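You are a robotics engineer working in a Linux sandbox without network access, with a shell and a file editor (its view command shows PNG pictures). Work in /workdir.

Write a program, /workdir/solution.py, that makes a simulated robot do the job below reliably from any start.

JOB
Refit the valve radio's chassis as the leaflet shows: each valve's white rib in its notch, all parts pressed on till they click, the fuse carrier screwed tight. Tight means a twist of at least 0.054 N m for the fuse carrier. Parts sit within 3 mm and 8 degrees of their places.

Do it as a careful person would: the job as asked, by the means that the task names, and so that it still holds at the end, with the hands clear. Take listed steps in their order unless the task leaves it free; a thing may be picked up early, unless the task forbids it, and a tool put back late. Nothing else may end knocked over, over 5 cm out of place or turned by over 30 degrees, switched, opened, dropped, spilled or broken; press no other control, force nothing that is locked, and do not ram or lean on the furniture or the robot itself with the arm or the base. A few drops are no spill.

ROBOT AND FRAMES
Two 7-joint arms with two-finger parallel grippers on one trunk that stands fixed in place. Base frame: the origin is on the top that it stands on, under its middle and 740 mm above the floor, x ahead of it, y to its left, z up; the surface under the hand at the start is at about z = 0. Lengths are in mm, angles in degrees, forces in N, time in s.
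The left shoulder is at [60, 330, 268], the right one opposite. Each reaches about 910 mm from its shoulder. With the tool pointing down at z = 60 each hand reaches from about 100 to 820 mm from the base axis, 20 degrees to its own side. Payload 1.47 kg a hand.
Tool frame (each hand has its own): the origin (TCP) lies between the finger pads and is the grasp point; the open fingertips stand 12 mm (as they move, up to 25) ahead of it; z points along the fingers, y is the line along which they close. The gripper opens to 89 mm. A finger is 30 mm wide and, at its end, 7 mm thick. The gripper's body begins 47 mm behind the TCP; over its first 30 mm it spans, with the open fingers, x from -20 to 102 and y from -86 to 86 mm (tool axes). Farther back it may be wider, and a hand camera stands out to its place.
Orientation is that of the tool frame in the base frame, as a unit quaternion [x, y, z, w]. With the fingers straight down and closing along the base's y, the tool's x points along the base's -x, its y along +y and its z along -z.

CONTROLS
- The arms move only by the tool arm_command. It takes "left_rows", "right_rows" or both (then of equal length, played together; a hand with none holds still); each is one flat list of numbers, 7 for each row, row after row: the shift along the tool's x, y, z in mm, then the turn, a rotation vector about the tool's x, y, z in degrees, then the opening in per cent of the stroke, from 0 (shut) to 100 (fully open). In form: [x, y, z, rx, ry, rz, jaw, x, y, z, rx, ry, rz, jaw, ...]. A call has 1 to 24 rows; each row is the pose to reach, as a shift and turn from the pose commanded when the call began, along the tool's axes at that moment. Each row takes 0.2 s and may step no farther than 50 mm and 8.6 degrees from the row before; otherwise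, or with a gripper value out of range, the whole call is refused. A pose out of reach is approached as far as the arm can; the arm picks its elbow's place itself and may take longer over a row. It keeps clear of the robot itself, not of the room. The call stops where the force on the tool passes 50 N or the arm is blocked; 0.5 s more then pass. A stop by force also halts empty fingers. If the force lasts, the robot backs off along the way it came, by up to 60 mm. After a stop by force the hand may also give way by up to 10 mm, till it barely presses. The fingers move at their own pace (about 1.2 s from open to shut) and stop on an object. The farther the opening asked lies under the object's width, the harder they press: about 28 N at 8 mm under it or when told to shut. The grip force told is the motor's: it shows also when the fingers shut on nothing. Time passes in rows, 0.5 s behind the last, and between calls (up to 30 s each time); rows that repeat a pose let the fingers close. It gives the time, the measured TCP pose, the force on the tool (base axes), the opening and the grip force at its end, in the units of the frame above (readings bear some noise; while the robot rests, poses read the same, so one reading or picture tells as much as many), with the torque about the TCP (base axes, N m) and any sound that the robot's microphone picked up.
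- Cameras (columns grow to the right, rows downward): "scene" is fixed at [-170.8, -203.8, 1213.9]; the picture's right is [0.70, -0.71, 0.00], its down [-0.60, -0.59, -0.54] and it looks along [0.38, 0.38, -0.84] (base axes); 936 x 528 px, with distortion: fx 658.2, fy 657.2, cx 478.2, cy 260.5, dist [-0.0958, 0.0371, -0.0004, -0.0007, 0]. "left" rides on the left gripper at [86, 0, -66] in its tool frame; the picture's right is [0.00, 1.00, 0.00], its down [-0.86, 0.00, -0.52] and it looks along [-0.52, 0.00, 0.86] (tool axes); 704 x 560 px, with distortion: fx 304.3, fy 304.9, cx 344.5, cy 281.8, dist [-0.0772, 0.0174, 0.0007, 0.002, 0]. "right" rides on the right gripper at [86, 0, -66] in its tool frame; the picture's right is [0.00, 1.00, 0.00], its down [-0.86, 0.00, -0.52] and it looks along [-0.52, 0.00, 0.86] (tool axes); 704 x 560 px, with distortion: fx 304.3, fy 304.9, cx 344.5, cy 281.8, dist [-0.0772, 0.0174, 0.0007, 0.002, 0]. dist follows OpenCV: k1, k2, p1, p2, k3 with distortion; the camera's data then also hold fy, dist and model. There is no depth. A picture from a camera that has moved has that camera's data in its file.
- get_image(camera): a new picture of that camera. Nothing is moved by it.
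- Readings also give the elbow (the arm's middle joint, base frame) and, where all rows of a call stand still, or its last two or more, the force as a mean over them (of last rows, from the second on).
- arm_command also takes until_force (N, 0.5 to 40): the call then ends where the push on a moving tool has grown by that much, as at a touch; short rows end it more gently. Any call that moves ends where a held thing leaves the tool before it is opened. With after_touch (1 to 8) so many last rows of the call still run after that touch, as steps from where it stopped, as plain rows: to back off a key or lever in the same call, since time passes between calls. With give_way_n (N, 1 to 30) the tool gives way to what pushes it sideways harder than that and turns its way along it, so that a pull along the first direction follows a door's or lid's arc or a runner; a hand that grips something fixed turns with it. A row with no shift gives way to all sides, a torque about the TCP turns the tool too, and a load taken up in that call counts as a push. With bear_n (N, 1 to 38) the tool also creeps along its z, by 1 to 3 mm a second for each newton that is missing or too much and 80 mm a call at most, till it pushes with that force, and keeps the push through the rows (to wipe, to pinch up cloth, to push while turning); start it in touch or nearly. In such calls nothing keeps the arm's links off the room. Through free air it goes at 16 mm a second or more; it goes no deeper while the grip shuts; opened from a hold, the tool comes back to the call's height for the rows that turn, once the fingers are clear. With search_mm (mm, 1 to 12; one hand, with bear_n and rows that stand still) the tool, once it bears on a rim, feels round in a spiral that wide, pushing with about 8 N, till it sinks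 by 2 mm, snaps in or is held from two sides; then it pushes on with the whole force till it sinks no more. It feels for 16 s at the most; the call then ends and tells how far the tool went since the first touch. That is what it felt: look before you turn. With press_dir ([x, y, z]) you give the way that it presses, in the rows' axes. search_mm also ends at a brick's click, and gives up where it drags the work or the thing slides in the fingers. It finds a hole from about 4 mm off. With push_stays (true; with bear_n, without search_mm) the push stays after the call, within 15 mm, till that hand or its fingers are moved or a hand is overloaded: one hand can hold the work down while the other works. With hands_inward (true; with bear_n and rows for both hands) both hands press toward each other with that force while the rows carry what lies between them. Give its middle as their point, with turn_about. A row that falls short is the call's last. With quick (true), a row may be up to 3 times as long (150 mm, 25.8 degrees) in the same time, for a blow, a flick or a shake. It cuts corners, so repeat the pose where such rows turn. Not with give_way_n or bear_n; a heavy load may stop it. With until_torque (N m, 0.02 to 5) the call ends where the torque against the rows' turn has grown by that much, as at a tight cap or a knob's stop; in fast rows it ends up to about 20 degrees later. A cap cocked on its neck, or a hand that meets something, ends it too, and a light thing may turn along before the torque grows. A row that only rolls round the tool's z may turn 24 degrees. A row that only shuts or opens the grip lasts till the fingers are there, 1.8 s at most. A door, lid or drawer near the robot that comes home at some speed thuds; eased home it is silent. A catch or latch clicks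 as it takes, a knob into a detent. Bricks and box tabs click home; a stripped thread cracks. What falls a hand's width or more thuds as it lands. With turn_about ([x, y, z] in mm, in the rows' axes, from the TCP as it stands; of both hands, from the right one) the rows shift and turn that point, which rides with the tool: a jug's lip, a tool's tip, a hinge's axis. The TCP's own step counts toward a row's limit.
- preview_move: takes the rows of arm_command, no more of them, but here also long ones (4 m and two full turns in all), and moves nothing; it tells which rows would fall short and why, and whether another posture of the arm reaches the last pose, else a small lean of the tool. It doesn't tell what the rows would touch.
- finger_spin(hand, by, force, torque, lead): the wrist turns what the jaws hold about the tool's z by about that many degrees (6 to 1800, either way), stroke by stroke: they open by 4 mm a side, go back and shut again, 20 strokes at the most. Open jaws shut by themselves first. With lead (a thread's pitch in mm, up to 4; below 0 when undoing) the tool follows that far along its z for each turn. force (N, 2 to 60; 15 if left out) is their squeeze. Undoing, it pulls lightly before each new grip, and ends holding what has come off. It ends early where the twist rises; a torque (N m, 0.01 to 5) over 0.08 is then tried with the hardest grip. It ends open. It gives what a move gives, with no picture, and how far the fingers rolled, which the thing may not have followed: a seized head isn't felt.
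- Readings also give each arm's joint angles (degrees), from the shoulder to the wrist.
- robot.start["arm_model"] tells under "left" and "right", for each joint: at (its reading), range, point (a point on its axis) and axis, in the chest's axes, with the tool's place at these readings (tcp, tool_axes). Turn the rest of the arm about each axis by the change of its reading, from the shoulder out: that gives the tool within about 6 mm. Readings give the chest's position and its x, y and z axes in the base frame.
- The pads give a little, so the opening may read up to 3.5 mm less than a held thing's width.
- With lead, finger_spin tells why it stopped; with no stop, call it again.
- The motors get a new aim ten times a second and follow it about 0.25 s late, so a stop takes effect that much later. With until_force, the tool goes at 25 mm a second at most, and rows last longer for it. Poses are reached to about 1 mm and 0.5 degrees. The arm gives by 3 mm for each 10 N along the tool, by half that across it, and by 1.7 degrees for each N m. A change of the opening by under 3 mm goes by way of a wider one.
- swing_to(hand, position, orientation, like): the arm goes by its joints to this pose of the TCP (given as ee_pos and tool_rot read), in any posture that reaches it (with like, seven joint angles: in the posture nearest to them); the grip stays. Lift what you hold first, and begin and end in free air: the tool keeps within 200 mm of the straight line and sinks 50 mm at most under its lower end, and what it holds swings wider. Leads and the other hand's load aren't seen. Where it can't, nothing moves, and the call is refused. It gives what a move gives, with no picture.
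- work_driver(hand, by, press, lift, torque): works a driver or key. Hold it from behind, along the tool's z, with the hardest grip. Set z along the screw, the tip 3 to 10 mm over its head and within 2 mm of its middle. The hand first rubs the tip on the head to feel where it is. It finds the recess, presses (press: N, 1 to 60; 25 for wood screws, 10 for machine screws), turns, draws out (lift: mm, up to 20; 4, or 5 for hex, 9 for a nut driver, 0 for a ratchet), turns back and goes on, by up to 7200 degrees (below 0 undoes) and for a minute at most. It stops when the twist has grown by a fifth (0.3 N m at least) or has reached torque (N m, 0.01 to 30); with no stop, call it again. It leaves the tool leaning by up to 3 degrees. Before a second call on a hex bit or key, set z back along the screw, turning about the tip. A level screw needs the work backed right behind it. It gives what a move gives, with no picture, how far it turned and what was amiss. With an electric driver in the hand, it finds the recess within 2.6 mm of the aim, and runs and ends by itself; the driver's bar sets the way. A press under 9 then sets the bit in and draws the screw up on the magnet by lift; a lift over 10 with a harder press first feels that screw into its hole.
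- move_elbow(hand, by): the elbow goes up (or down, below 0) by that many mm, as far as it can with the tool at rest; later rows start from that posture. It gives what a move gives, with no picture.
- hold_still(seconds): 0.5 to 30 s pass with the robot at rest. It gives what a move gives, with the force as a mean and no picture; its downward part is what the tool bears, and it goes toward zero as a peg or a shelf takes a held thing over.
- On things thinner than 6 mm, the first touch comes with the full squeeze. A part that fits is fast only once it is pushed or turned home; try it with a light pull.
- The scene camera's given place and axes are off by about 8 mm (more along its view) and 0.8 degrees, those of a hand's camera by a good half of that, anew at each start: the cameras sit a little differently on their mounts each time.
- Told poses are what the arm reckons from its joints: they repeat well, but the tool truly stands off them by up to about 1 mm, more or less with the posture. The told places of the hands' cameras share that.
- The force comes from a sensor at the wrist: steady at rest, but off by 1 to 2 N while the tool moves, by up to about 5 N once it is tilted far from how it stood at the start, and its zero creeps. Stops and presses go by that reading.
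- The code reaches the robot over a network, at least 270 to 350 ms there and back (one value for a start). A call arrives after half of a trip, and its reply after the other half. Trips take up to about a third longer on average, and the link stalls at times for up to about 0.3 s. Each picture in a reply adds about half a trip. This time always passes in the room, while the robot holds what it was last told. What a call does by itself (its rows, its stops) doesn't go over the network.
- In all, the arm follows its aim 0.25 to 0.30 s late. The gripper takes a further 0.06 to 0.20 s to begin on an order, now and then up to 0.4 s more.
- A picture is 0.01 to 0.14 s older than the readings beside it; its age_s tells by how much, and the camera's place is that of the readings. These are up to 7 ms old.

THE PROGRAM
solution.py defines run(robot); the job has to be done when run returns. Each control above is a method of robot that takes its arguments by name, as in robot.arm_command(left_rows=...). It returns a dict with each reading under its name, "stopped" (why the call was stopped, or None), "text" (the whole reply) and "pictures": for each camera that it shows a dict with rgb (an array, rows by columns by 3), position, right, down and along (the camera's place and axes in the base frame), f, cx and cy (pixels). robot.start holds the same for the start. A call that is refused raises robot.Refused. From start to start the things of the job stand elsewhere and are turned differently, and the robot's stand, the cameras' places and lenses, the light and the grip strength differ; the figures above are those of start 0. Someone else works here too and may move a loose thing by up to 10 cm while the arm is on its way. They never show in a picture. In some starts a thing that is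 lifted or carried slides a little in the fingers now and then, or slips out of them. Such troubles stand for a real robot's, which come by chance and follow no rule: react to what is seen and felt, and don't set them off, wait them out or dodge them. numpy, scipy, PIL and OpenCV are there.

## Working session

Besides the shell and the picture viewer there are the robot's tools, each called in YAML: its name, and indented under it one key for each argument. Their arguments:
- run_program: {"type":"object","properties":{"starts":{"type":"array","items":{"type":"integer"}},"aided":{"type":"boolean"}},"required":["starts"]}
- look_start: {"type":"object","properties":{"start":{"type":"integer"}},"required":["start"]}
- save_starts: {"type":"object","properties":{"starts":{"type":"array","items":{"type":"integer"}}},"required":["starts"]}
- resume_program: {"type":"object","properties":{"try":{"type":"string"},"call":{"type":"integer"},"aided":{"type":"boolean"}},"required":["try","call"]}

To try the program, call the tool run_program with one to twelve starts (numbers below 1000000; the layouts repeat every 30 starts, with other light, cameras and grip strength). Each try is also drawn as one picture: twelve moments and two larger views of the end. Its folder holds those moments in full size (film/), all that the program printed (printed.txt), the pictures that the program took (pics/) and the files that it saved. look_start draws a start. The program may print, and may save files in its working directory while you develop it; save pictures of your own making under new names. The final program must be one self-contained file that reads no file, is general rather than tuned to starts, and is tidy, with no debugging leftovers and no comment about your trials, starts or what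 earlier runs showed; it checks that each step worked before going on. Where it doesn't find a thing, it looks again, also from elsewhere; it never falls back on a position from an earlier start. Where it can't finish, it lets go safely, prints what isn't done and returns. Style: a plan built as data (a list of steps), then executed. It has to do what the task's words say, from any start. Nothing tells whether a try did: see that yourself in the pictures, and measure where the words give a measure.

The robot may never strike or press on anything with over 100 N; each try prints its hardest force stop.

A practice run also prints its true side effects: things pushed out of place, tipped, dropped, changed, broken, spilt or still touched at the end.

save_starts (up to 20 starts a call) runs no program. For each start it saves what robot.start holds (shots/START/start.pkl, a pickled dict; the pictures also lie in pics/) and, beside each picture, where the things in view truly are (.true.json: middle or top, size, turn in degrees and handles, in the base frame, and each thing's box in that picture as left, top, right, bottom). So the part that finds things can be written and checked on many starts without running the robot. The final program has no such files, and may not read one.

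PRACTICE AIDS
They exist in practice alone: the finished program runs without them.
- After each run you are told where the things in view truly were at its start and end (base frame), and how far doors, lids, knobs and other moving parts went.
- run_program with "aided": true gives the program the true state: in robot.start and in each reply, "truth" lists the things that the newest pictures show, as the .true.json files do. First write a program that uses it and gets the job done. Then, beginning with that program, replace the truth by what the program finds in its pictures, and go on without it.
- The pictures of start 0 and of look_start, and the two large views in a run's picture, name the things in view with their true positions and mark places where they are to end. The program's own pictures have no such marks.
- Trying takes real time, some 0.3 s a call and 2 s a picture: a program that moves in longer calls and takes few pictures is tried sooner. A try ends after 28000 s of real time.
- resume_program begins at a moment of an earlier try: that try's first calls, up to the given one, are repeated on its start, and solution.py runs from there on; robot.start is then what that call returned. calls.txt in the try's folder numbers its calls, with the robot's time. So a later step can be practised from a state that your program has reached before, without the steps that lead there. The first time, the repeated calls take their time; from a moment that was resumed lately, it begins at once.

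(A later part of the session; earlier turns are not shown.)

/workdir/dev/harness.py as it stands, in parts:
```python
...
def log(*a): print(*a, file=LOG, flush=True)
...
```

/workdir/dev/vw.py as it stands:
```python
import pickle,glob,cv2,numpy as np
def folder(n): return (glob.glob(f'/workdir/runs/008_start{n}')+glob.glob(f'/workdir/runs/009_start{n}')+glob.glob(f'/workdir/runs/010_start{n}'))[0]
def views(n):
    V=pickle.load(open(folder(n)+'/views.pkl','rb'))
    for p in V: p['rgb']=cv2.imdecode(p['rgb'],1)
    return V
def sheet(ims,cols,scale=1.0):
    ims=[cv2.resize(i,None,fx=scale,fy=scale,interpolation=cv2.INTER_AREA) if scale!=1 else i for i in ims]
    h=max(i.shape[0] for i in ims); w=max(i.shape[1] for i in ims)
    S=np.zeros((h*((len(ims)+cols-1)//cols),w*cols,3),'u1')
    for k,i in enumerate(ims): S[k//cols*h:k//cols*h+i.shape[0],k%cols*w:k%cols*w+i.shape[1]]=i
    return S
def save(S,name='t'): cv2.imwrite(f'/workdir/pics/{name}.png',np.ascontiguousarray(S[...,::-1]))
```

View /workdir/pics/t.png

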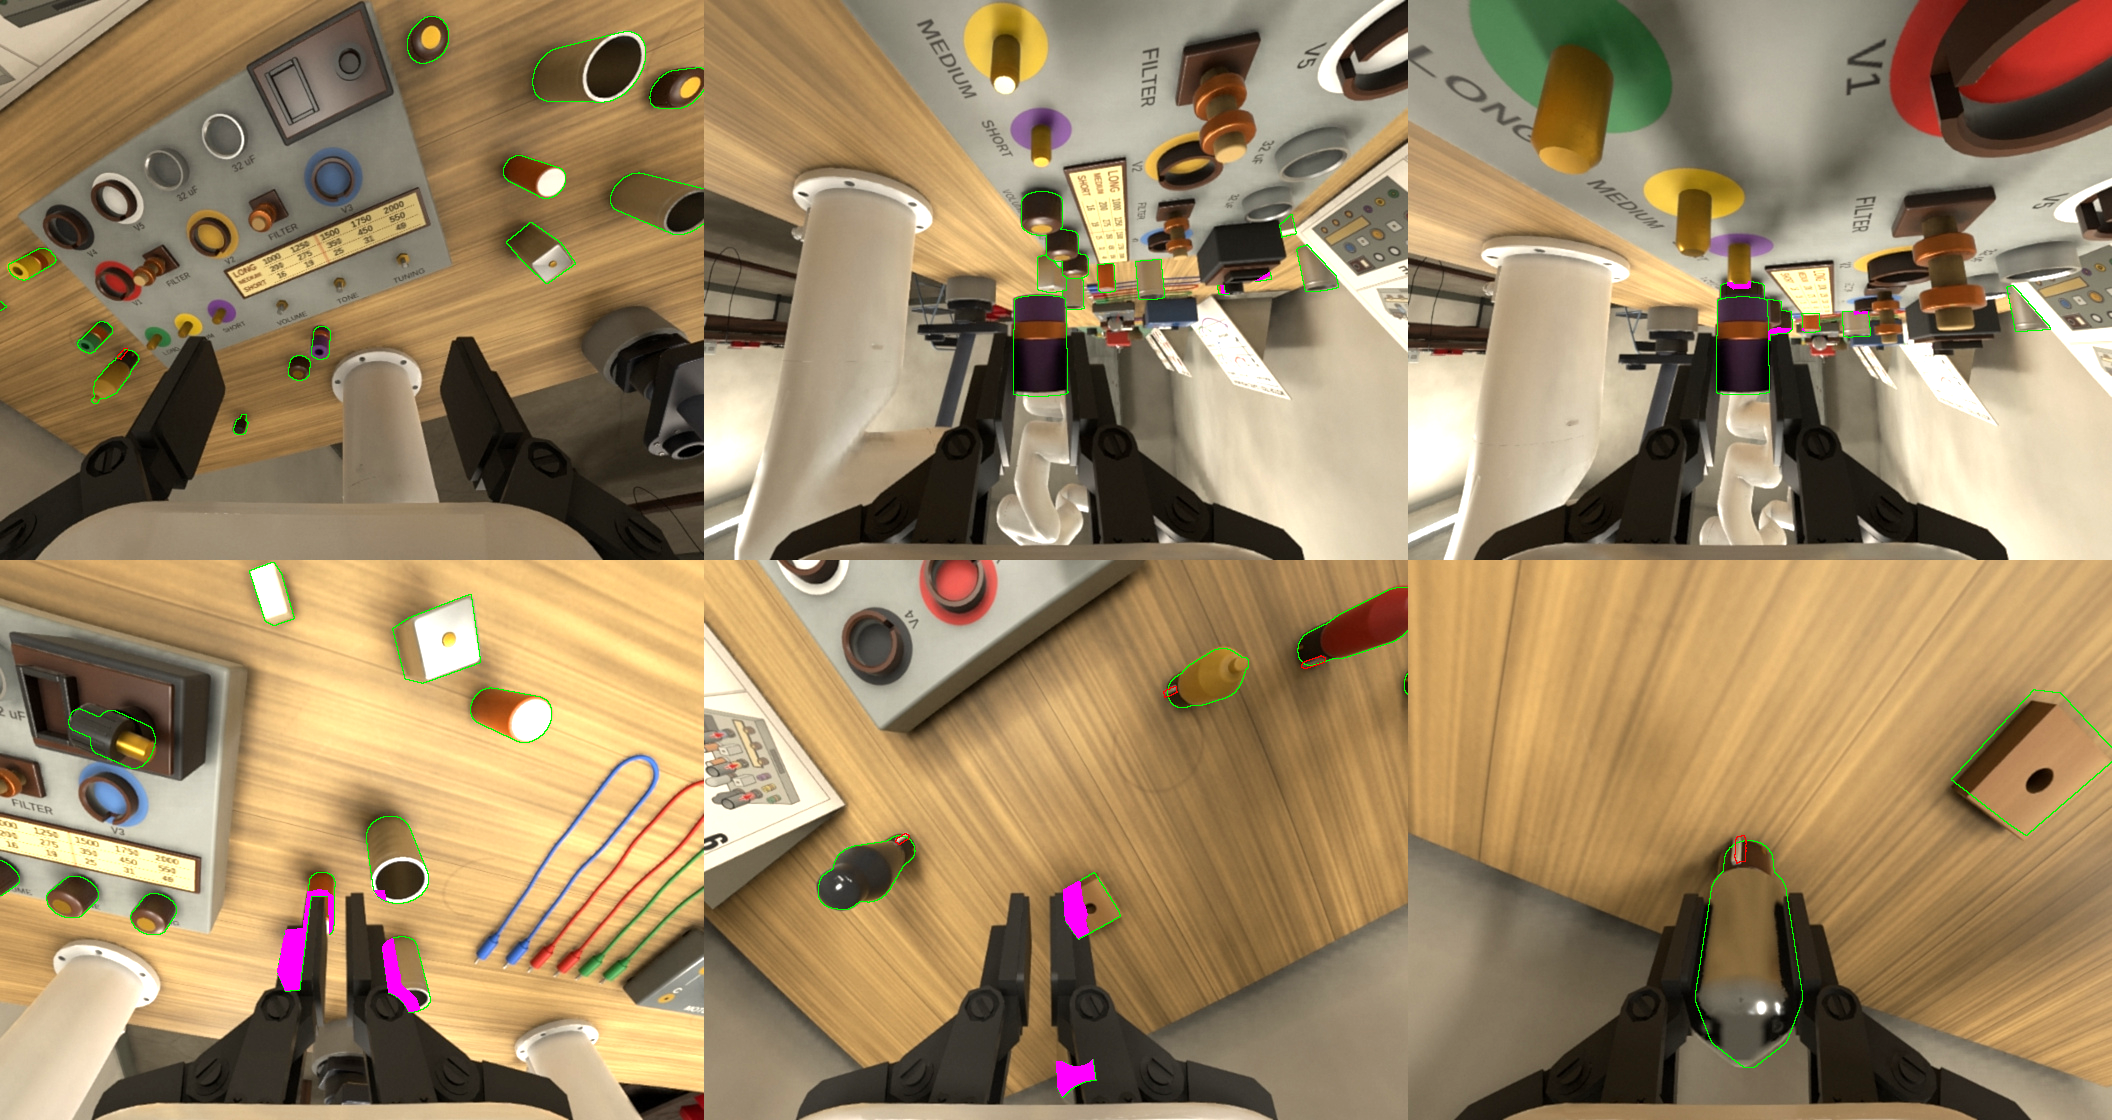

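```bash
cd /workdir; grep -n -B8 -A3 "TROUBLE" runs/012_start97/log.txt | head -30 | cut -c1-200;  grep -n -B8 -A3 "TROUBLE" runs/012_start94/log.txt | head -30 | cut -c1-200; grep SURVEY runs/012_*/log.txt; cat dev/core.py dev/lab0.py
```

```text
44-   47 swing r 114.7  [ 612.4 -293.4  251.0] F [-0.3  0.0  0.1] M 0.0 -0.04 0.0 o 88.8 0.0 
45-   48 look r chassis 52/52 [ 0.4 -0.3 -0.7]  cpu 0.3
46-   49 swing r 119.8  [282.2 -58.6 326.0] F [-0.4  0.1  0.2] M -0.02 -0.05 0.0 o 88.8 0.1 
47-   50 swing r 122.7  [ 87.4  35.1 219.3] F [0.2 0.1 0.2] M 0.02 0.05 0.03 o 88.8 0.1 
48-   51 swing r 124.2  [ -6.6 123.7 256.4] F [ 0.1 -0.1 -0.2] M 0.01 0.03 0.0 o 88.8 0.1 
49-   52 look r chassis 172/217 [ 0.1 -0.7  0.5]  cpu 0.3
50-SURVEY 124.2 chassis [290.0 100.2   0.0 270.1] leaflet [452.0  90.0   0.0] edges [680.0 682.0] True stock 311111221111131 cpu 17
51-== pick brown knob right [ 232.5 -214.1    0.0] pitch 15 cost 26 standing
52:TROUBLE the right arm finds no clear way
53-== pick brown knob right [ 232.5 -214.1    0.0] pitch 15 cost 26 standing
54:TROUBLE the right arm finds no clear way
55-== pick brown knob right [ 232.5 -214.1    0.0] pitch 15 cost 27 standing
56:TROUBLE the right arm finds no clear way
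57-== pick brown knob right [ 232.5 -214.1    0.0] pitch 15 cost 28 standing
58:TROUBLE the right arm finds no clear way
59-== pick brown knob right [ 232.5 -214.1    0.0] pitch 15 cost 28 standing
60:TROUBLE the right arm finds no clear way
61-== pick brown knob right [ 232.5 -214.1    0.0] pitch 15 cost 29 standing
62:TROUBLE the right arm finds no clear way
63-== pick brown knob right [ 232.5 -214.1    0.0] pitch 15 cost 31 standing
64:TROUBLE the right arm finds no clear way
65-== pick brown knob right [ 232.5 -214.1    0.0] pitch 15 cost 32 standing
66:TROUBLE the right arm finds no clear way
67-== pick brown knob right [ 232.5 -214.1    0.0] pitch 15 cost 33 standing
68:TROUBLE the right arm finds no clear way
69-== pick brown knob right [ 232.5 -214.1    0.0] pitch 15 cost 35 standing
70:TROUBLE the right arm finds no clear way
71-== pick brown knob right [ 232.5 -214.1    0.0] pitch 15 cost 37 standing
72:TROUBLE the right arm finds no clear way
73-== pick brown knob right [ 232.5 -214.1    0.0] pitch 30 cost 29 standing
44-   47 swing l 101.2  [399.0 239.4 325.3] F [-0.5 -0.1 -0.5] M -0.01 -0.05 -0.01 o 88.7 0.0 
45-   48 swing l 105.4  [-85.9 207.1 300.4] F [-0.1 -0.2  0.1] M 0.01 0.01 -0.01 o 88.7 0.0 
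46-   49 look l chassis 0/0   cpu 0.3
47-   50 swing l 108.7  [-115.7  407.9  228.4] F [ 0.6 -0.6  0.0] M 0.03 0.16 0.05 o 88.7 0.0 
48-   51 swing l 111.5  [-121.6 -227.5  261.4] F [ 0.2 -0.2  0.6] M -0.01 0.14 -0.02 o 88.7 0.1 
49-   52 look l chassis 0/26   cpu 0.4
50-SURVEY 111.5 chassis [304.5 175.4  -0.2 272.1] leaflet [467.0 200.0   0.0] edges [679.0 784.0] True stock 311121221111131 cpu 16
51-== pick brown knob left [ 354.7 -216.6    0.0] pitch 0 cost 26 standing
52:TROUBLE the left arm finds no clear way
53-== pick brown knob left [ 354.7 -216.6    0.0] pitch 0 cost 26 standing
54:TROUBLE the left arm finds no clear way
55-== pick brown knob left [ 354.7 -216.6    0.0] pitch 0 cost 26 standing
56:TROUBLE the left arm finds no clear way
57-== pick brown knob left [ 354.7 -216.6    0.0] pitch 0 cost 26 standing
58:TROUBLE the left arm finds no clear way
59-== pick brown knob left [ 354.7 -216.6    0.0] pitch 0 cost 26 standing
60:TROUBLE the left arm finds no clear way
61-== pick brown knob left [ 354.7 -216.6    0.0] pitch 0 cost 27 standing
62:TROUBLE the left arm finds no clear way
63-== pick brown knob left [ 354.7 -216.6    0.0] pitch 0 cost 28 standing
64:TROUBLE the left arm finds no clear way
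65-== pick brown knob left [ 354.7 -216.6    0.0] pitch 0 cost 31 standing
66:TROUBLE the left arm finds no clear way
67-== pick brown knob left [ 354.7 -216.6    0.0] pitch 0 cost 31 standing
68:TROUBLE the left arm finds no clear way
69-== pick brown knob left [ 354.7 -216.6    0.0] pitch 0 cost 33 standing
70:TROUBLE the left arm finds no clear way
71-== pick brown knob left [ 354.7 -216.6    0.0] pitch 0 cost 34 standing
72:TROUBLE the left arm finds no clear way
73-== pick brown knob left [ 354.7 -216.6    0.0] pitch 30 cost 20 standing
runs/012_start100/log.txt:SURVEY 117.6 chassis [301.3 252.4  -0.1  81.1] leaflet [466.0 201.0   0.0] edges [682.0 781.0] True stock 311121221111131 cpu 16
runs/012_start101/log.txt:SURVEY 160.1 chassis [292.1  45.2   0.1   0.6] leaflet [518.0  52.0   0.0] edges [738.0 636.0] True stock 311131221111131 cpu 33
runs/012_start102/log.txt:SURVEY 146.7 chassis [329.5 269.6   0.2 270.1] leaflet [516.0 251.0   0.0] edges [732.0 831.0] True stock 311111221111131 cpu 18
runs/012_start90/log.txt:SURVEY 131.5 chassis [332.5 370.6  -0.3 270.3] leaflet [517.0 351.0   0.0] edges [733.0 935.0] True stock 311151221111131 cpu 17
runs/012_start91/log.txt:SURVEY 134.8 chassis [339.6  99.5   0.3 270.1] leaflet [517.0 102.0   0.5] edges [733.0 682.0] True stock 311122221141131 cpu 19
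runs/012_start92/log.txt:SURVEY 131.2 chassis [339.1 149.0   0.2 270.0] leaflet [512.0 253.0  -1.0] edges [728.0 733.0] True stock 311111221111131 cpu 16
runs/012_start93/log.txt:SURVEY 122.8 chassis [209.0  22.5   0.0 271.4] leaflet [510.0  74.0  -1.5] edges [734.0 634.0] True stock 311121221111131 cpu 18
runs/012_start94/log.txt:SURVEY 111.5 chassis [304.5 175.4  -0.2 272.1] leaflet [467.0 200.0   0.0] edges [679.0 784.0] True stock 311121221111131 cpu 16
runs/012_start95/log.txt:SURVEY 132.2 chassis [265.0 144.1  -0.2 268.7] leaflet [451.0 124.0   0.0] edges [683.0 732.0] True stock 321121221111131 cpu 18
runs/012_start96/log.txt:SURVEY 125.3 chassis [340.4  50.2   0.1 269.9] leaflet [471.0  88.0  -1.0] edges [731.0 632.0] True stock 311121221111131 cpu 17
runs/012_start97/log.txt:SURVEY 124.2 chassis [290.0 100.2   0.0 270.1] leaflet [452.0  90.0   0.0] edges [680.0 682.0] True stock 311111221111131 cpu 17
runs/012_start99/log.txt:SURVEY 124.7 chassis [266.0  68.4  -0.1   6.3] leaflet [491.0  65.0   3.5] edges [731.0 633.0] True stock 311131221111131 cpu 16
import sys,glob,json,time; sys.path.insert(0,'/workdir/dev')
from vw import *
for f in sorted(glob.glob('/workdir/src/[a-y]_*.py')): exec(compile(open(f).read(),f,'exec'))
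np.set_printoptions(precision=2,suppress=True,linewidth=170)
LAY={int(k):v for k,v in json.load(open('/workdir/dev/layouts.json')).items()}
def screens(p): return np.concatenate([np.r_[arm_balls(h,p['joints'][h]),carry_balls(hand_balls(p['opening'][h]),*tool_pose(h,p['joints'][h]))] for h in HANDS])
def mkview(p): return View(p['hand'],p,screens(p))
from core import *
CAL=pickle.load(open('cal.pkl','rb')); LEAF=json.load(open('leaf.json'))
def cviews(n):
    W=[]
    for p,cam in zip(views(n),CAL[n]['cams']):
        w=View(p['hand'],p,screens(p),CAL[n]['state'][Chassis.SLOTS[p['hand']]]); w.position,w.axes=cam; W.append(w)
    return W
def med(W,grid,maxang=52):
    S=[]
    for w in W:
        px=w.project(grid); ok=w.clear(px)&(-unit(grid-w.position)[...,2]>np.cos(np.radians(maxang)))
        if ok.any(): S.append(np.where(ok[...,None],sample(w.smooth,px),np.nan).astype('f2'))
    import warnings; warnings.simplefilter('ignore')
    if not S: return np.zeros(grid.shape,'f4')
    S=np.sort(np.array(S),0); k=(~np.isnan(S[...,:1])).sum(0,keepdims=True); return np.nan_to_num(np.take_along_axis(S,np.maximum(k-1,0)//2+0*S[:1].astype(bool),0)[0]).astype('f4')
if __name__=='__main__':
  for n in range(30):
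    W=cviews(n); y=LEAF[str(n)][1]
    out={z:med(W,level_grid((-80,y-560),(720,y+640),2,z),60) for z in (17,34)}
    pickle.dump(out,open(f'/tmp/mos{n}.pkl','wb'))
```

```bash
cd /workdir; grep -h -o "heard: .*" runs/01[12]_*/log.txt | sort | uniq -c; grep -c "== fit" runs/01[12]_*/log.txt | tr '\n' ' '; grep -n "slipped\|left the tool\|thud" runs/01[12]_*/log.txt | cut -c1-250; python3 - <<'E'
import glob,re
for f in sorted(glob.glob('runs/01[12]_*/log.txt')):
    prev=None; name=''
    for l in open(f):
        if l.startswith('== pick'): prev=None; name=l[8:40]
        m=re.search(r'held true-est\(tool\) \[(.*?)\].*tilt (\d+)',l)
        if m:
            v=[float(x) for x in m[1].split()]
            if max(map(abs,v))<40:
                if prev and (abs(v[2]-prev[2])>2.2 or int(m[2])>3): print(f[5:18],name.strip(),prev,'->',l.strip()[:130])
                prev=v
E
cat /tmp/train3.log
```

```text
      4 heard: pop
      3 heard: pop, snap
    205 heard: snap
runs/011_start25/log.txt:22 runs/011_start8/log.txt:19 runs/012_start100/log.txt:19 runs/012_start101/log.txt:31 runs/012_start102/log.txt:21 runs/012_start90/log.txt:20 runs/012_start91/log.txt:19 runs/012_start92/log.txt:27 runs/012_start93/log.txt:21 runs/012_start94/log.txt:10 runs/012_start95/log.txt:29 runs/012_start96/log.txt:19 runs/012_start97/log.txt:2 runs/012_start99/log.txt:21 runs/012_start90/log.txt:224:   204 arm_c l 408.6 {'bear_n': 6, 'search_mm': 3} [414.9 223.1 138.2] F [0.9 0.5 0.5] M -0.02 0.1 0.0 o 7.2 0.8 the held thing left the tool; the comman the left went: [4.0, -3.1, 3.4]
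runs/012_start90/log.txt:233:TROUBLE the fuse carrier has slipped out of the fingers
011_start25/l silver valve left [419.6 -88.7 [-1.3, 0.4, 0.1] -> 535 look l chassis 52/55 [-0.0  0.5 -0.2] held true-est(tool) [0.3 0.4 0.1] yaw -73.0 tilt 6 cpu 0.4
011_start25/l black valve left [341.0 572.5 [0.1, 0.1, 0.6] -> 583 look l chassis 118/146 [-0.4  0.3 -0.2] held true-est(tool) [ 0.8 -2.1  3.9] yaw -96.1 tilt 10 cpu 0.4
012_start100/ black valve left [ 42.1 502.8 [0.3, 0.3, -0.1] -> 139 look l chassis 0/54  held true-est(tool) [1.0 2.7 2.1] yaw -3.0 tilt 9 cpu 0.3
012_start101/ orange capacitor left [ 332.5 -1 [-2.3, -0.2, 0.2] -> 308 look l chassis 172/225 [ 0.4  0.7 -0.1] held true-est(tool) [-2.6  0.0 -6.8]  tilt 1 cpu 0.6
012_start101/ orange capacitor left [603.5 480 [0.5, 0.2, 0.3] -> 413 look l chassis 156/186 [ 0.4  0.7 -0.3] held true-est(tool) [-0.0  0.2 -2.7]  tilt 0 cpu 0.5
012_start101/ orange capacitor left [ 331.8 -1 [2.4, 0.1, 0.0] -> 561 look l chassis 136/176 [0.3 0.9 0.0] held true-est(tool) [  2.1  -0.4 -14.4]  tilt 1 cpu 0.5
012_start101/ black valve left [340.7 372.4 [-0.8, 0.3, -0.9] -> 701 look l chassis 148/191 [0.3 1.3 0.5] held true-est(tool) [0.3 2.3 0.6] yaw -0.4 tilt 9 cpu 0.2
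012_start101/ black valve left [340.7 372.4 [0.3, 2.3, 0.6] -> 703 look l chassis 83/110 [0.3 1.3 0.5] held true-est(tool) [0.3 2.6 0.7] yaw -0.4 tilt 9 cpu 0.3
012_start101/ black valve left [340.7 372.4 [0.3, 2.6, 0.7] -> 712 look l chassis 81/102 [-0.0  1.2 -0.5] held true-est(tool) [-0.5  2.6  1.9] yaw -1.1 tilt 10 cpu 0.3
012_start90/l fuse carrier left [ 39.9 620.1 [7.3, 5.7, -6.0] -> 199 look l chassis 176/207 [-0.5  0.6  0.2] held true-est(tool) [ 5.4  5.9 -5.7]  tilt 90 cpu 0.4
012_start90/l fuse carrier left [ 39.9 620.1 [5.4, 5.9, -5.7] -> 201 look l chassis 148/178 [-0.1  0.3  0.1] held true-est(tool) [ 5.0  6.5 -6.1]  tilt 90 cpu 0.4
012_start92/l black valve left [235.9 647.4 [-3.8, 0.3, -0.6] -> 613 look l chassis 0/0  held true-est(tool) [-5.7 -0.0 -0.1] yaw -0.8 tilt 10 cpu 0.3
012_start92/l black valve left [224.7 560.2 [-1.0, -0.2, 0.1] -> 655 look l chassis 73/77 [-0.4  0.3 -0.2] held true-est(tool) [-2.7 -0.4  0.2] yaw -0.0 tilt 9 cpu 0.2
012_start94/l blue valve left [ 66.1 453.7   0 [-2.8, 0.6, -0.1] -> 107 look l chassis 162/213 [-1.9  0.7  0.3] held true-est(tool) [-2.2  0.7 -3.1] yaw 0.1 tilt 0 cpu 0.4
012_start95/l orange capacitor left [451.8 601 [0.7, 0.2, -0.4] -> 411 look l chassis 206/245 [ 0.5  0.2 -0.5] held true-est(tool) [ 1.3 -0.3 -2.8]  tilt 0 cpu 0.4
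012_start95/l orange capacitor left [451.8 601 [1.3, -0.3, -2.8] -> 413 look l chassis 171/211 [ 0.3  0.6 -0.2] held true-est(tool) [ 1.0  0.2 -5.8]  tilt 0 cpu 0.2
012_start95/l orange capacitor left [451.0 601 [-0.9, -0.2, -0.4] -> 457 look l chassis 185/220 [ 0.5  0.3 -0.4] held true-est(tool) [ -1.3  -0.5 -24.1]  tilt 1 cpu 0.4
012_start95/l orange capacitor left [451.0 601 [-1.3, -0.5, -24.1] -> 459 look l chassis 117/159 [ 0.5  0.2 -0.0] held true-est(tool) [ -1.1  -0.3 -14.2]  tilt 4 cpu 0.4
012_start95/l orange capacitor left [451.0 601 [-1.1, -0.3, -14.2] -> 464 look l chassis 105/116 [-0.0 -0.1 -0.6] held true-est(tool) [ 1.0 -0.1 -8.7]  tilt 5 cpu 0.5
012_start95/l orange capacitor left [451.2 600 [-1.3, 0.4, -0.4] -> 509 look l chassis 142/174 [ 0.5  0.5 -0.2] held true-est(tool) [-0.4  0.5 -3.3]  tilt 0 cpu 0.2
012_start95/l orange capacitor left [451.2 600 [-0.2, 0.4, -3.4] -> 520 look l chassis 0/0  held true-est(tool) [-0.8 -0.6 -7.8]  tilt 0 cpu 0.3
012_start95/l orange capacitor left [509.9 601 [-0.9, -0.1, 0.2] -> 603 look l chassis 0/0  held true-est(tool) [-0.8  0.1 -3.4]  tilt 1 cpu 0.3
012_start95/l gold valve left [234.9 533.2   0 [-1.3, -0.4, -0.1] -> 705 look l chassis 160/197 [0.2 0.9 0.1] held true-est(tool) [-0.4  0.2 -3.2] yaw 0.3 tilt 0 cpu 0.4
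012_start99/l black valve left [331.7 431.7 [-2.4, 1.0, -0.4] -> 442 look l chassis 103/132 [ 0.7 -0.1  0.4] held true-est(tool) [-0.5  1.0  1.0] yaw -1.0 tilt 8 cpu 0.2
3066 82550
30 5 loss 0.1856 h 0.154 miss 0.490 fp 0.160 rib miss 1.000 fp 0.073
250 38 loss 0.6785 h 0.163 miss 0.440 fp 0.327 rib miss 1.000 fp 0.000
500 74 loss 0.7320 h 0.164 miss 0.430 fp 0.294 rib miss 1.000 fp 0.000
750 117 loss 0.6591 h 0.160 miss 0.400 fp 0.296 rib miss 1.000 fp 0.003
1000 157 loss 0.6829 h 0.167 miss 0.409 fp 0.286 rib miss 0.996 fp 0.020
```

```bash
cd /workdir; awk '$1>=400 && $1<=470 || /^==|^TROUBLE/' runs/012_start95/log.txt | awk '/^ +400 /{f=1} f' | head -82 | cut -c1-200
```

```text
   400 look l chassis 107/134 [-0.3  0.4 -0.9]  cpu 0.5
== pick orange capacitor left [451.8 601.5   0.0] pitch 0 cost 13 standing
   401 swing l 838.0  [451.9 601.6 180.2] F [-0.2  0.0 -0.7] M -0.01 -0.05 -0.01 o 34.4 0.1 
   402 arm_c l 839.5  [451.9 601.6 180.3] F [-0.4 -0.1 -0.8] M 0.02 -0.08 -0.01 o 34.4 0.1 
   403 look l chassis 109/135 [ 0.3  0.2 -0.9] target true-est [-0.2 -2.1  0.0]  tilt 0 doubt 0.7 trust 4.0 cpu 0.5
   404 arm_c l 842.8  [451.7 601.4  90.9] F [-0.3  0.1 -0.8] M -0.02 -0.06 -0.02 o 34.4 0.1 
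   405 look l chassis 0/47  target true-est [-0.2 -2.1  0.0]  tilt 0 doubt 0.7 trust 4.0 cpu 0.2
   406 arm_c l 846.2 {'until_force': 4} [452.6 601.5  47.7] F [ 0.0  0.1 -1.0] M -0.01 -0.02 -0.02 o 34.4 0.0 
   407 arm_c l 847.9  [452.6 601.6  48.1] F [-0.2  0.4 -0.9] M -0.06 -0.04 -0.01 o 24.3 25.2 
   408 look l chassis 0/0  held true-est(tool) [ 0.7  0.2 -0.4]  tilt 0 cpu 0.2
   409 arm_c l 850.9  [451.9 600.7 179.8] F [-0.1 -0.1 -1.3] M 0.01 -0.03 -0.01 o 24.3 25.3 
== fit orange capacitor [340.7 155.1  45.0] tcp z 92.7
   410 swing l 853.7  [341.9 155.0 177.5] F [ 0.1 -0.3 -1.1] M 0.03 -0.01 -0.02 o 24.3 24.9 
   411 look l chassis 206/245 [ 0.5  0.2 -0.5] held true-est(tool) [ 1.3 -0.3 -2.8]  tilt 0 cpu 0.4
   412 arm_c l 857.6  [340.3 154.9 109.5] F [-0.3 -0.3 -1.0] M 0.04 -0.04 -0.01 o 24.3 24.4 
   413 look l chassis 171/211 [ 0.3  0.6 -0.2] held true-est(tool) [ 1.0  0.2 -5.8]  tilt 0 cpu 0.2
   414 arm_c l 859.6  [341.1 156.3 110.8] F [-0.2 -0.1 -1.1] M -0.01 -0.05 -0.01 o 24.3 25.1 
   415 arm_c l 861.0 {'until_force': 4} [340.2 156.3 108.4] F [-2.7 -1.1 -1.2] M 0.04 0.13 -0.02 o 24.3 25.2 TOUCH; the commanded pose now lies on th
   416 arm_c l 872.3 {'bear_n': 8, 'search_mm': 3} [341.1 157.1  99.2] F [-0.7  0.4 -0.7] M 0.09 -0.07 -0.02 o 24.8 25.0 it sank and bears again, or is held from the left went: [0.9, 0.7, -6.1] heard:
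   417 arm_c l 873.9  [341.1 157.1  99.2] F [-0.2 -0.4 -0.6] M 0.05 -0.04 -0.01 o 34.4 0.1 
   418 arm_c l 875.6  [340.5 157.2 176.7] F [-0.4 -0.1 -0.6] M 0.01 -0.07 0.0 o 34.4 0.0 
   419 look l chassis 254/300 [ 0.5  0.5 -0.5] target true-est [-0.4 -1.1  1.0]  tilt 3 doubt 0.0 trust 0.0 UNSEEN cpu 0.4
== pick orange capacitor left [153.1 600.3   0.0] pitch 0 cost 15 standing
   420 swing l 879.9  [153.2 600.7 180.0] F [-0.6 -0.5 -1.0] M 0.07 -0.11 -0.02 o 34.4 0.1 
   421 arm_c l 881.5  [153.1 600.7 179.9] F [-0.4 -0.5 -0.8] M 0.06 -0.08 -0.01 o 34.4 0.1 
   422 look l chassis 0/9  target true-est [-0.8  0.3  0.0]  tilt 0 doubt 0.7 trust 4.0 cpu 0.4
   423 arm_c l 884.8  [152.7 599.2  91.5] F [-0.3 -0.5 -0.8] M 0.06 -0.06 -0.01 o 34.4 0.0 
   424 look l chassis 0/0  target true-est [-0.8  0.3  0.0]  tilt 0 doubt 0.7 trust 4.0 cpu 0.2
   425 arm_c l 888.2 {'until_force': 4} [153.3 600.2  48.0] F [-0.4 -0.4 -0.7] M 0.06 -0.07 -0.01 o 34.4 0.1 
   426 arm_c l 889.9  [153.3 600.2  48.0] F [-0.2 -0.2 -0.9] M 0.04 -0.05 -0.01 o 24.8 24.7 
   427 look l chassis 0/0  held true-est(tool) [-0.7  0.2 -0.0]  tilt 0 cpu 0.1
   428 arm_c l 892.9  [152.9 599.6 181.0] F [ 0.0 -0.2 -1.0] M 0.04 -0.01 -0.01 o 24.8 24.9 
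== fit orange capacitor [339.6  98.2  45.0] tcp z 93.0
   429 swing l 896.5  [338.8  97.3 176.7] F [-0.2 -0.8 -1.4] M 0.1 -0.02 -0.02 o 24.8 24.8 
   430 look l chassis 181/217 [ 0.4  0.6 -0.5] held true-est(tool) [-1.6 -0.5  0.3]  tilt 0 cpu 0.3
   431 arm_c l 899.4  [340.0  98.7 110.9] F [-0.2 -0.3 -1.2] M 0.04 -0.03 -0.02 o 24.8 25.0 
   432 look l chassis 109/152 [ 0.4  0.4 -0.2] held true-est(tool) [-1.1 -0.2  0.1]  tilt 0 cpu 0.2
   433 arm_c l 901.5  [339.9  98.8 110.9] F [-0.1 -0.7 -1.1] M 0.1 -0.04 -0.03 o 24.8 24.8 
   434 arm_c l 903.2 {'until_force': 4} [339.3  97.7 103.6] F [-1.0 -0.5 -0.7] M 0.06 -0.04 -0.02 o 24.8 25.2 TOUCH; the commanded pose now lies on th
   435 arm_c l 906.4 {'bear_n': 8, 'search_mm': 3} [337.9  97.8  97.9] F [-0.1 -1.1 -0.4] M 0.01 -0.08 0.02 o 24.8 24.9 it sank and bears again, or is held from the left went: [-1.5, 0.2, -5.8]
   436 arm_c l 908.1 {'bear_n': 8} [337.9  97.7  97.0] F [-2.9  1.6  7.3] M 0.13 0.1 0.0 o 24.8 24.9 
   437 arm_c l 909.8 {'bear_n': 12} [337.9  97.7  96.6] F [-4.6  2.9 11.8] M 0.21 0.12 -0.01 o 24.8 24.8 
TROUBLE the orange capacitor does not click home
   438 arm_c l 911.7  [337.3  98.1 172.3] F [-0.4 -0.4 -0.6] M 0.06 -0.09 -0.01 o 24.8 25.0 
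== set down
   439 swing l 914.3  [478.0 241.3 304.8] F [-0.2 -0.5 -1.3] M 0.07 -0.04 -0.01 o 24.8 24.3 
   440 swing l 915.8  [449.6 599.5 179.3] F [-0.3 -0.1 -1.0] M 0.03 -0.03 -0.01 o 24.8 24.9 
   441 look l chassis 0/0  held true-est(tool) [-1.2  0.1  0.7]  tilt 1 cpu 0.4
   442 arm_c l 919.3  [450.5 599.3  68.1] F [-0.1 -0.3 -1.0] M 0.04 -0.01 -0.01 o 24.8 25.4 
   443 arm_c l 921.7 {'until_force': 3} [450.9 600.1  47.9] F [-0.4 -0.4 -0.2] M 0.03 -0.04 -0.01 o 24.8 24.8 TOUCH; the commanded pose now lies on th
   444 arm_c l 924.3  [451.6 601.1  48.0] F [-0.5 -0.4 -0.8] M 0.06 -0.09 -0.01 o 34.4 0.1 
   445 arm_c l 926.6  [451.1 601.5 180.2] F [-0.2 -0.3 -1.0] M 0.03 -0.04 0.0 o 34.4 0.2 
   446 look l chassis 0/0   cpu 0.3
== pick orange capacitor left [451.0 601.1   0.0] pitch 0 cost 13 standing
   447 swing l 928.8  [451.2 601.8 180.1] F [-0.5 -0.5 -0.7] M 0.07 -0.08 -0.02 o 34.4 0.0 
   448 arm_c l 930.3  [451.2 601.7 180.1] F [-0.1 -0.4 -0.6] M 0.05 -0.03 -0.01 o 34.4 0.1 
   449 look l chassis 0/0  target true-est [-0.5 -0.6  0.0]  tilt 0 doubt 0.7 trust 4.0 cpu 0.4
   450 arm_c l 933.6  [449.9 600.7  90.7] F [-0.3 -0.4 -0.4] M 0.06 -0.06 -0.01 o 34.4 0.1 
   451 look l chassis 0/0  target true-est [-0.5 -0.6  0.0]  tilt 0 doubt 0.7 trust 4.0 cpu 0.2
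   452 arm_c l 937.1 {'until_force': 4} [451.1 601.7  48.6] F [-0.2 -0.1 -0.7] M 0.02 -0.04 -0.01 o 34.4 0.1 
   453 arm_c l 939.0  [451.3 601.8  49.0] F [ 0.0 -0.6 -0.6] M 0.07 -0.03 -0.01 o 24.8 25.0 
   454 look l chassis 0/0  held true-est(tool) [-0.9 -0.2 -0.4]  tilt 0 cpu 0.1
   455 arm_c l 942.0  [450.6 601.8 180.1] F [-0.1 -0.4 -1.7] M 0.05 -0.03 -0.01 o 24.3 7.1 
== fit orange capacitor [339.6  98.2  45.0] tcp z 93.6
   456 swing l 945.1  [340.1  98.4 177.7] F [ 0.0 -0.7 -1.3] M 0.09 -0.01 -0.01 o 24.3 24.5 
   457 look l chassis 185/220 [ 0.5  0.3 -0.4] held true-est(tool) [ -1.3  -0.5 -24.1]  tilt 1 cpu 0.4
   458 arm_c l 948.2  [339.2  96.8 118.8] F [-8.4  1.0 16.3] M 0.21 0.32 0.05 o 24.8 25.0 
   459 look l chassis 117/159 [ 0.5  0.2 -0.0] held true-est(tool) [ -1.1  -0.3 -14.2]  tilt 4 cpu 0.4
   460 arm_c l 950.5  [339.4  97.8 111.9] F [-9.8  1.2 17.6] M 0.13 0.32 0.01 o 24.8 24.8 
TROUBLE the orange capacitor met something above its place
   461 arm_c l 953.0  [339.0  99.1 169.6] F [-0.1 -0.2 -1.3] M 0.02 -0.04 -0.01 o 24.8 25.4 
== set down
   462 swing l 955.9  [487.5 318.8 304.7] F [-0.4 -0.2 -1.3] M 0.03 -0.07 -0.01 o 24.8 24.5 
   463 swing l 958.5  [510.7 599.6 181.3] F [ 0.0 -0.4 -1.2] M 0.06 -0.01 -0.02 o 24.8 24.6 
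   464 look l chassis 105/116 [-0.0 -0.1 -0.6] held true-est(tool) [ 1.0 -0.1 -8.7]  tilt 5 cpu 0.5
   465 arm_c l 962.0  [510.0 599.6  68.2] F [-0.2 -0.2 -0.9] M 0.03 -0.04 -0.01 o 24.8 24.9 
   466 arm_c l 963.8 {'until_force': 3} [510.3 599.5  57.6] F [-0.4 -0.4  0.0] M 0.04 -0.03 -0.02 o 24.8 24.5 TOUCH; the commanded pose now lies on th
   467 arm_c l 965.1  [510.3 599.5  57.5] F [-0.1 -0.3 -0.5] M 0.04 -0.03 -0.01 o 34.4 0.0 
   468 arm_c l 968.2  [510.2 599.6 179.9] F [-0.2 -0.2 -1.0] M 0.03 -0.05 -0.01 o 34.4 0.0 
   469 look l chassis 103/117 [-0.1  0.2 -0.8]  cpu 0.4
== pick orange capacitor left [511.1 601.6   0.0] pitch 0 cost 10 standing
   470 swing l 970.5  [510.9 601.7 180.1] F [ 0.0 -0.1 -0.7] M 0.0 -0.01 -0.01 o 34.4 0.0 
```

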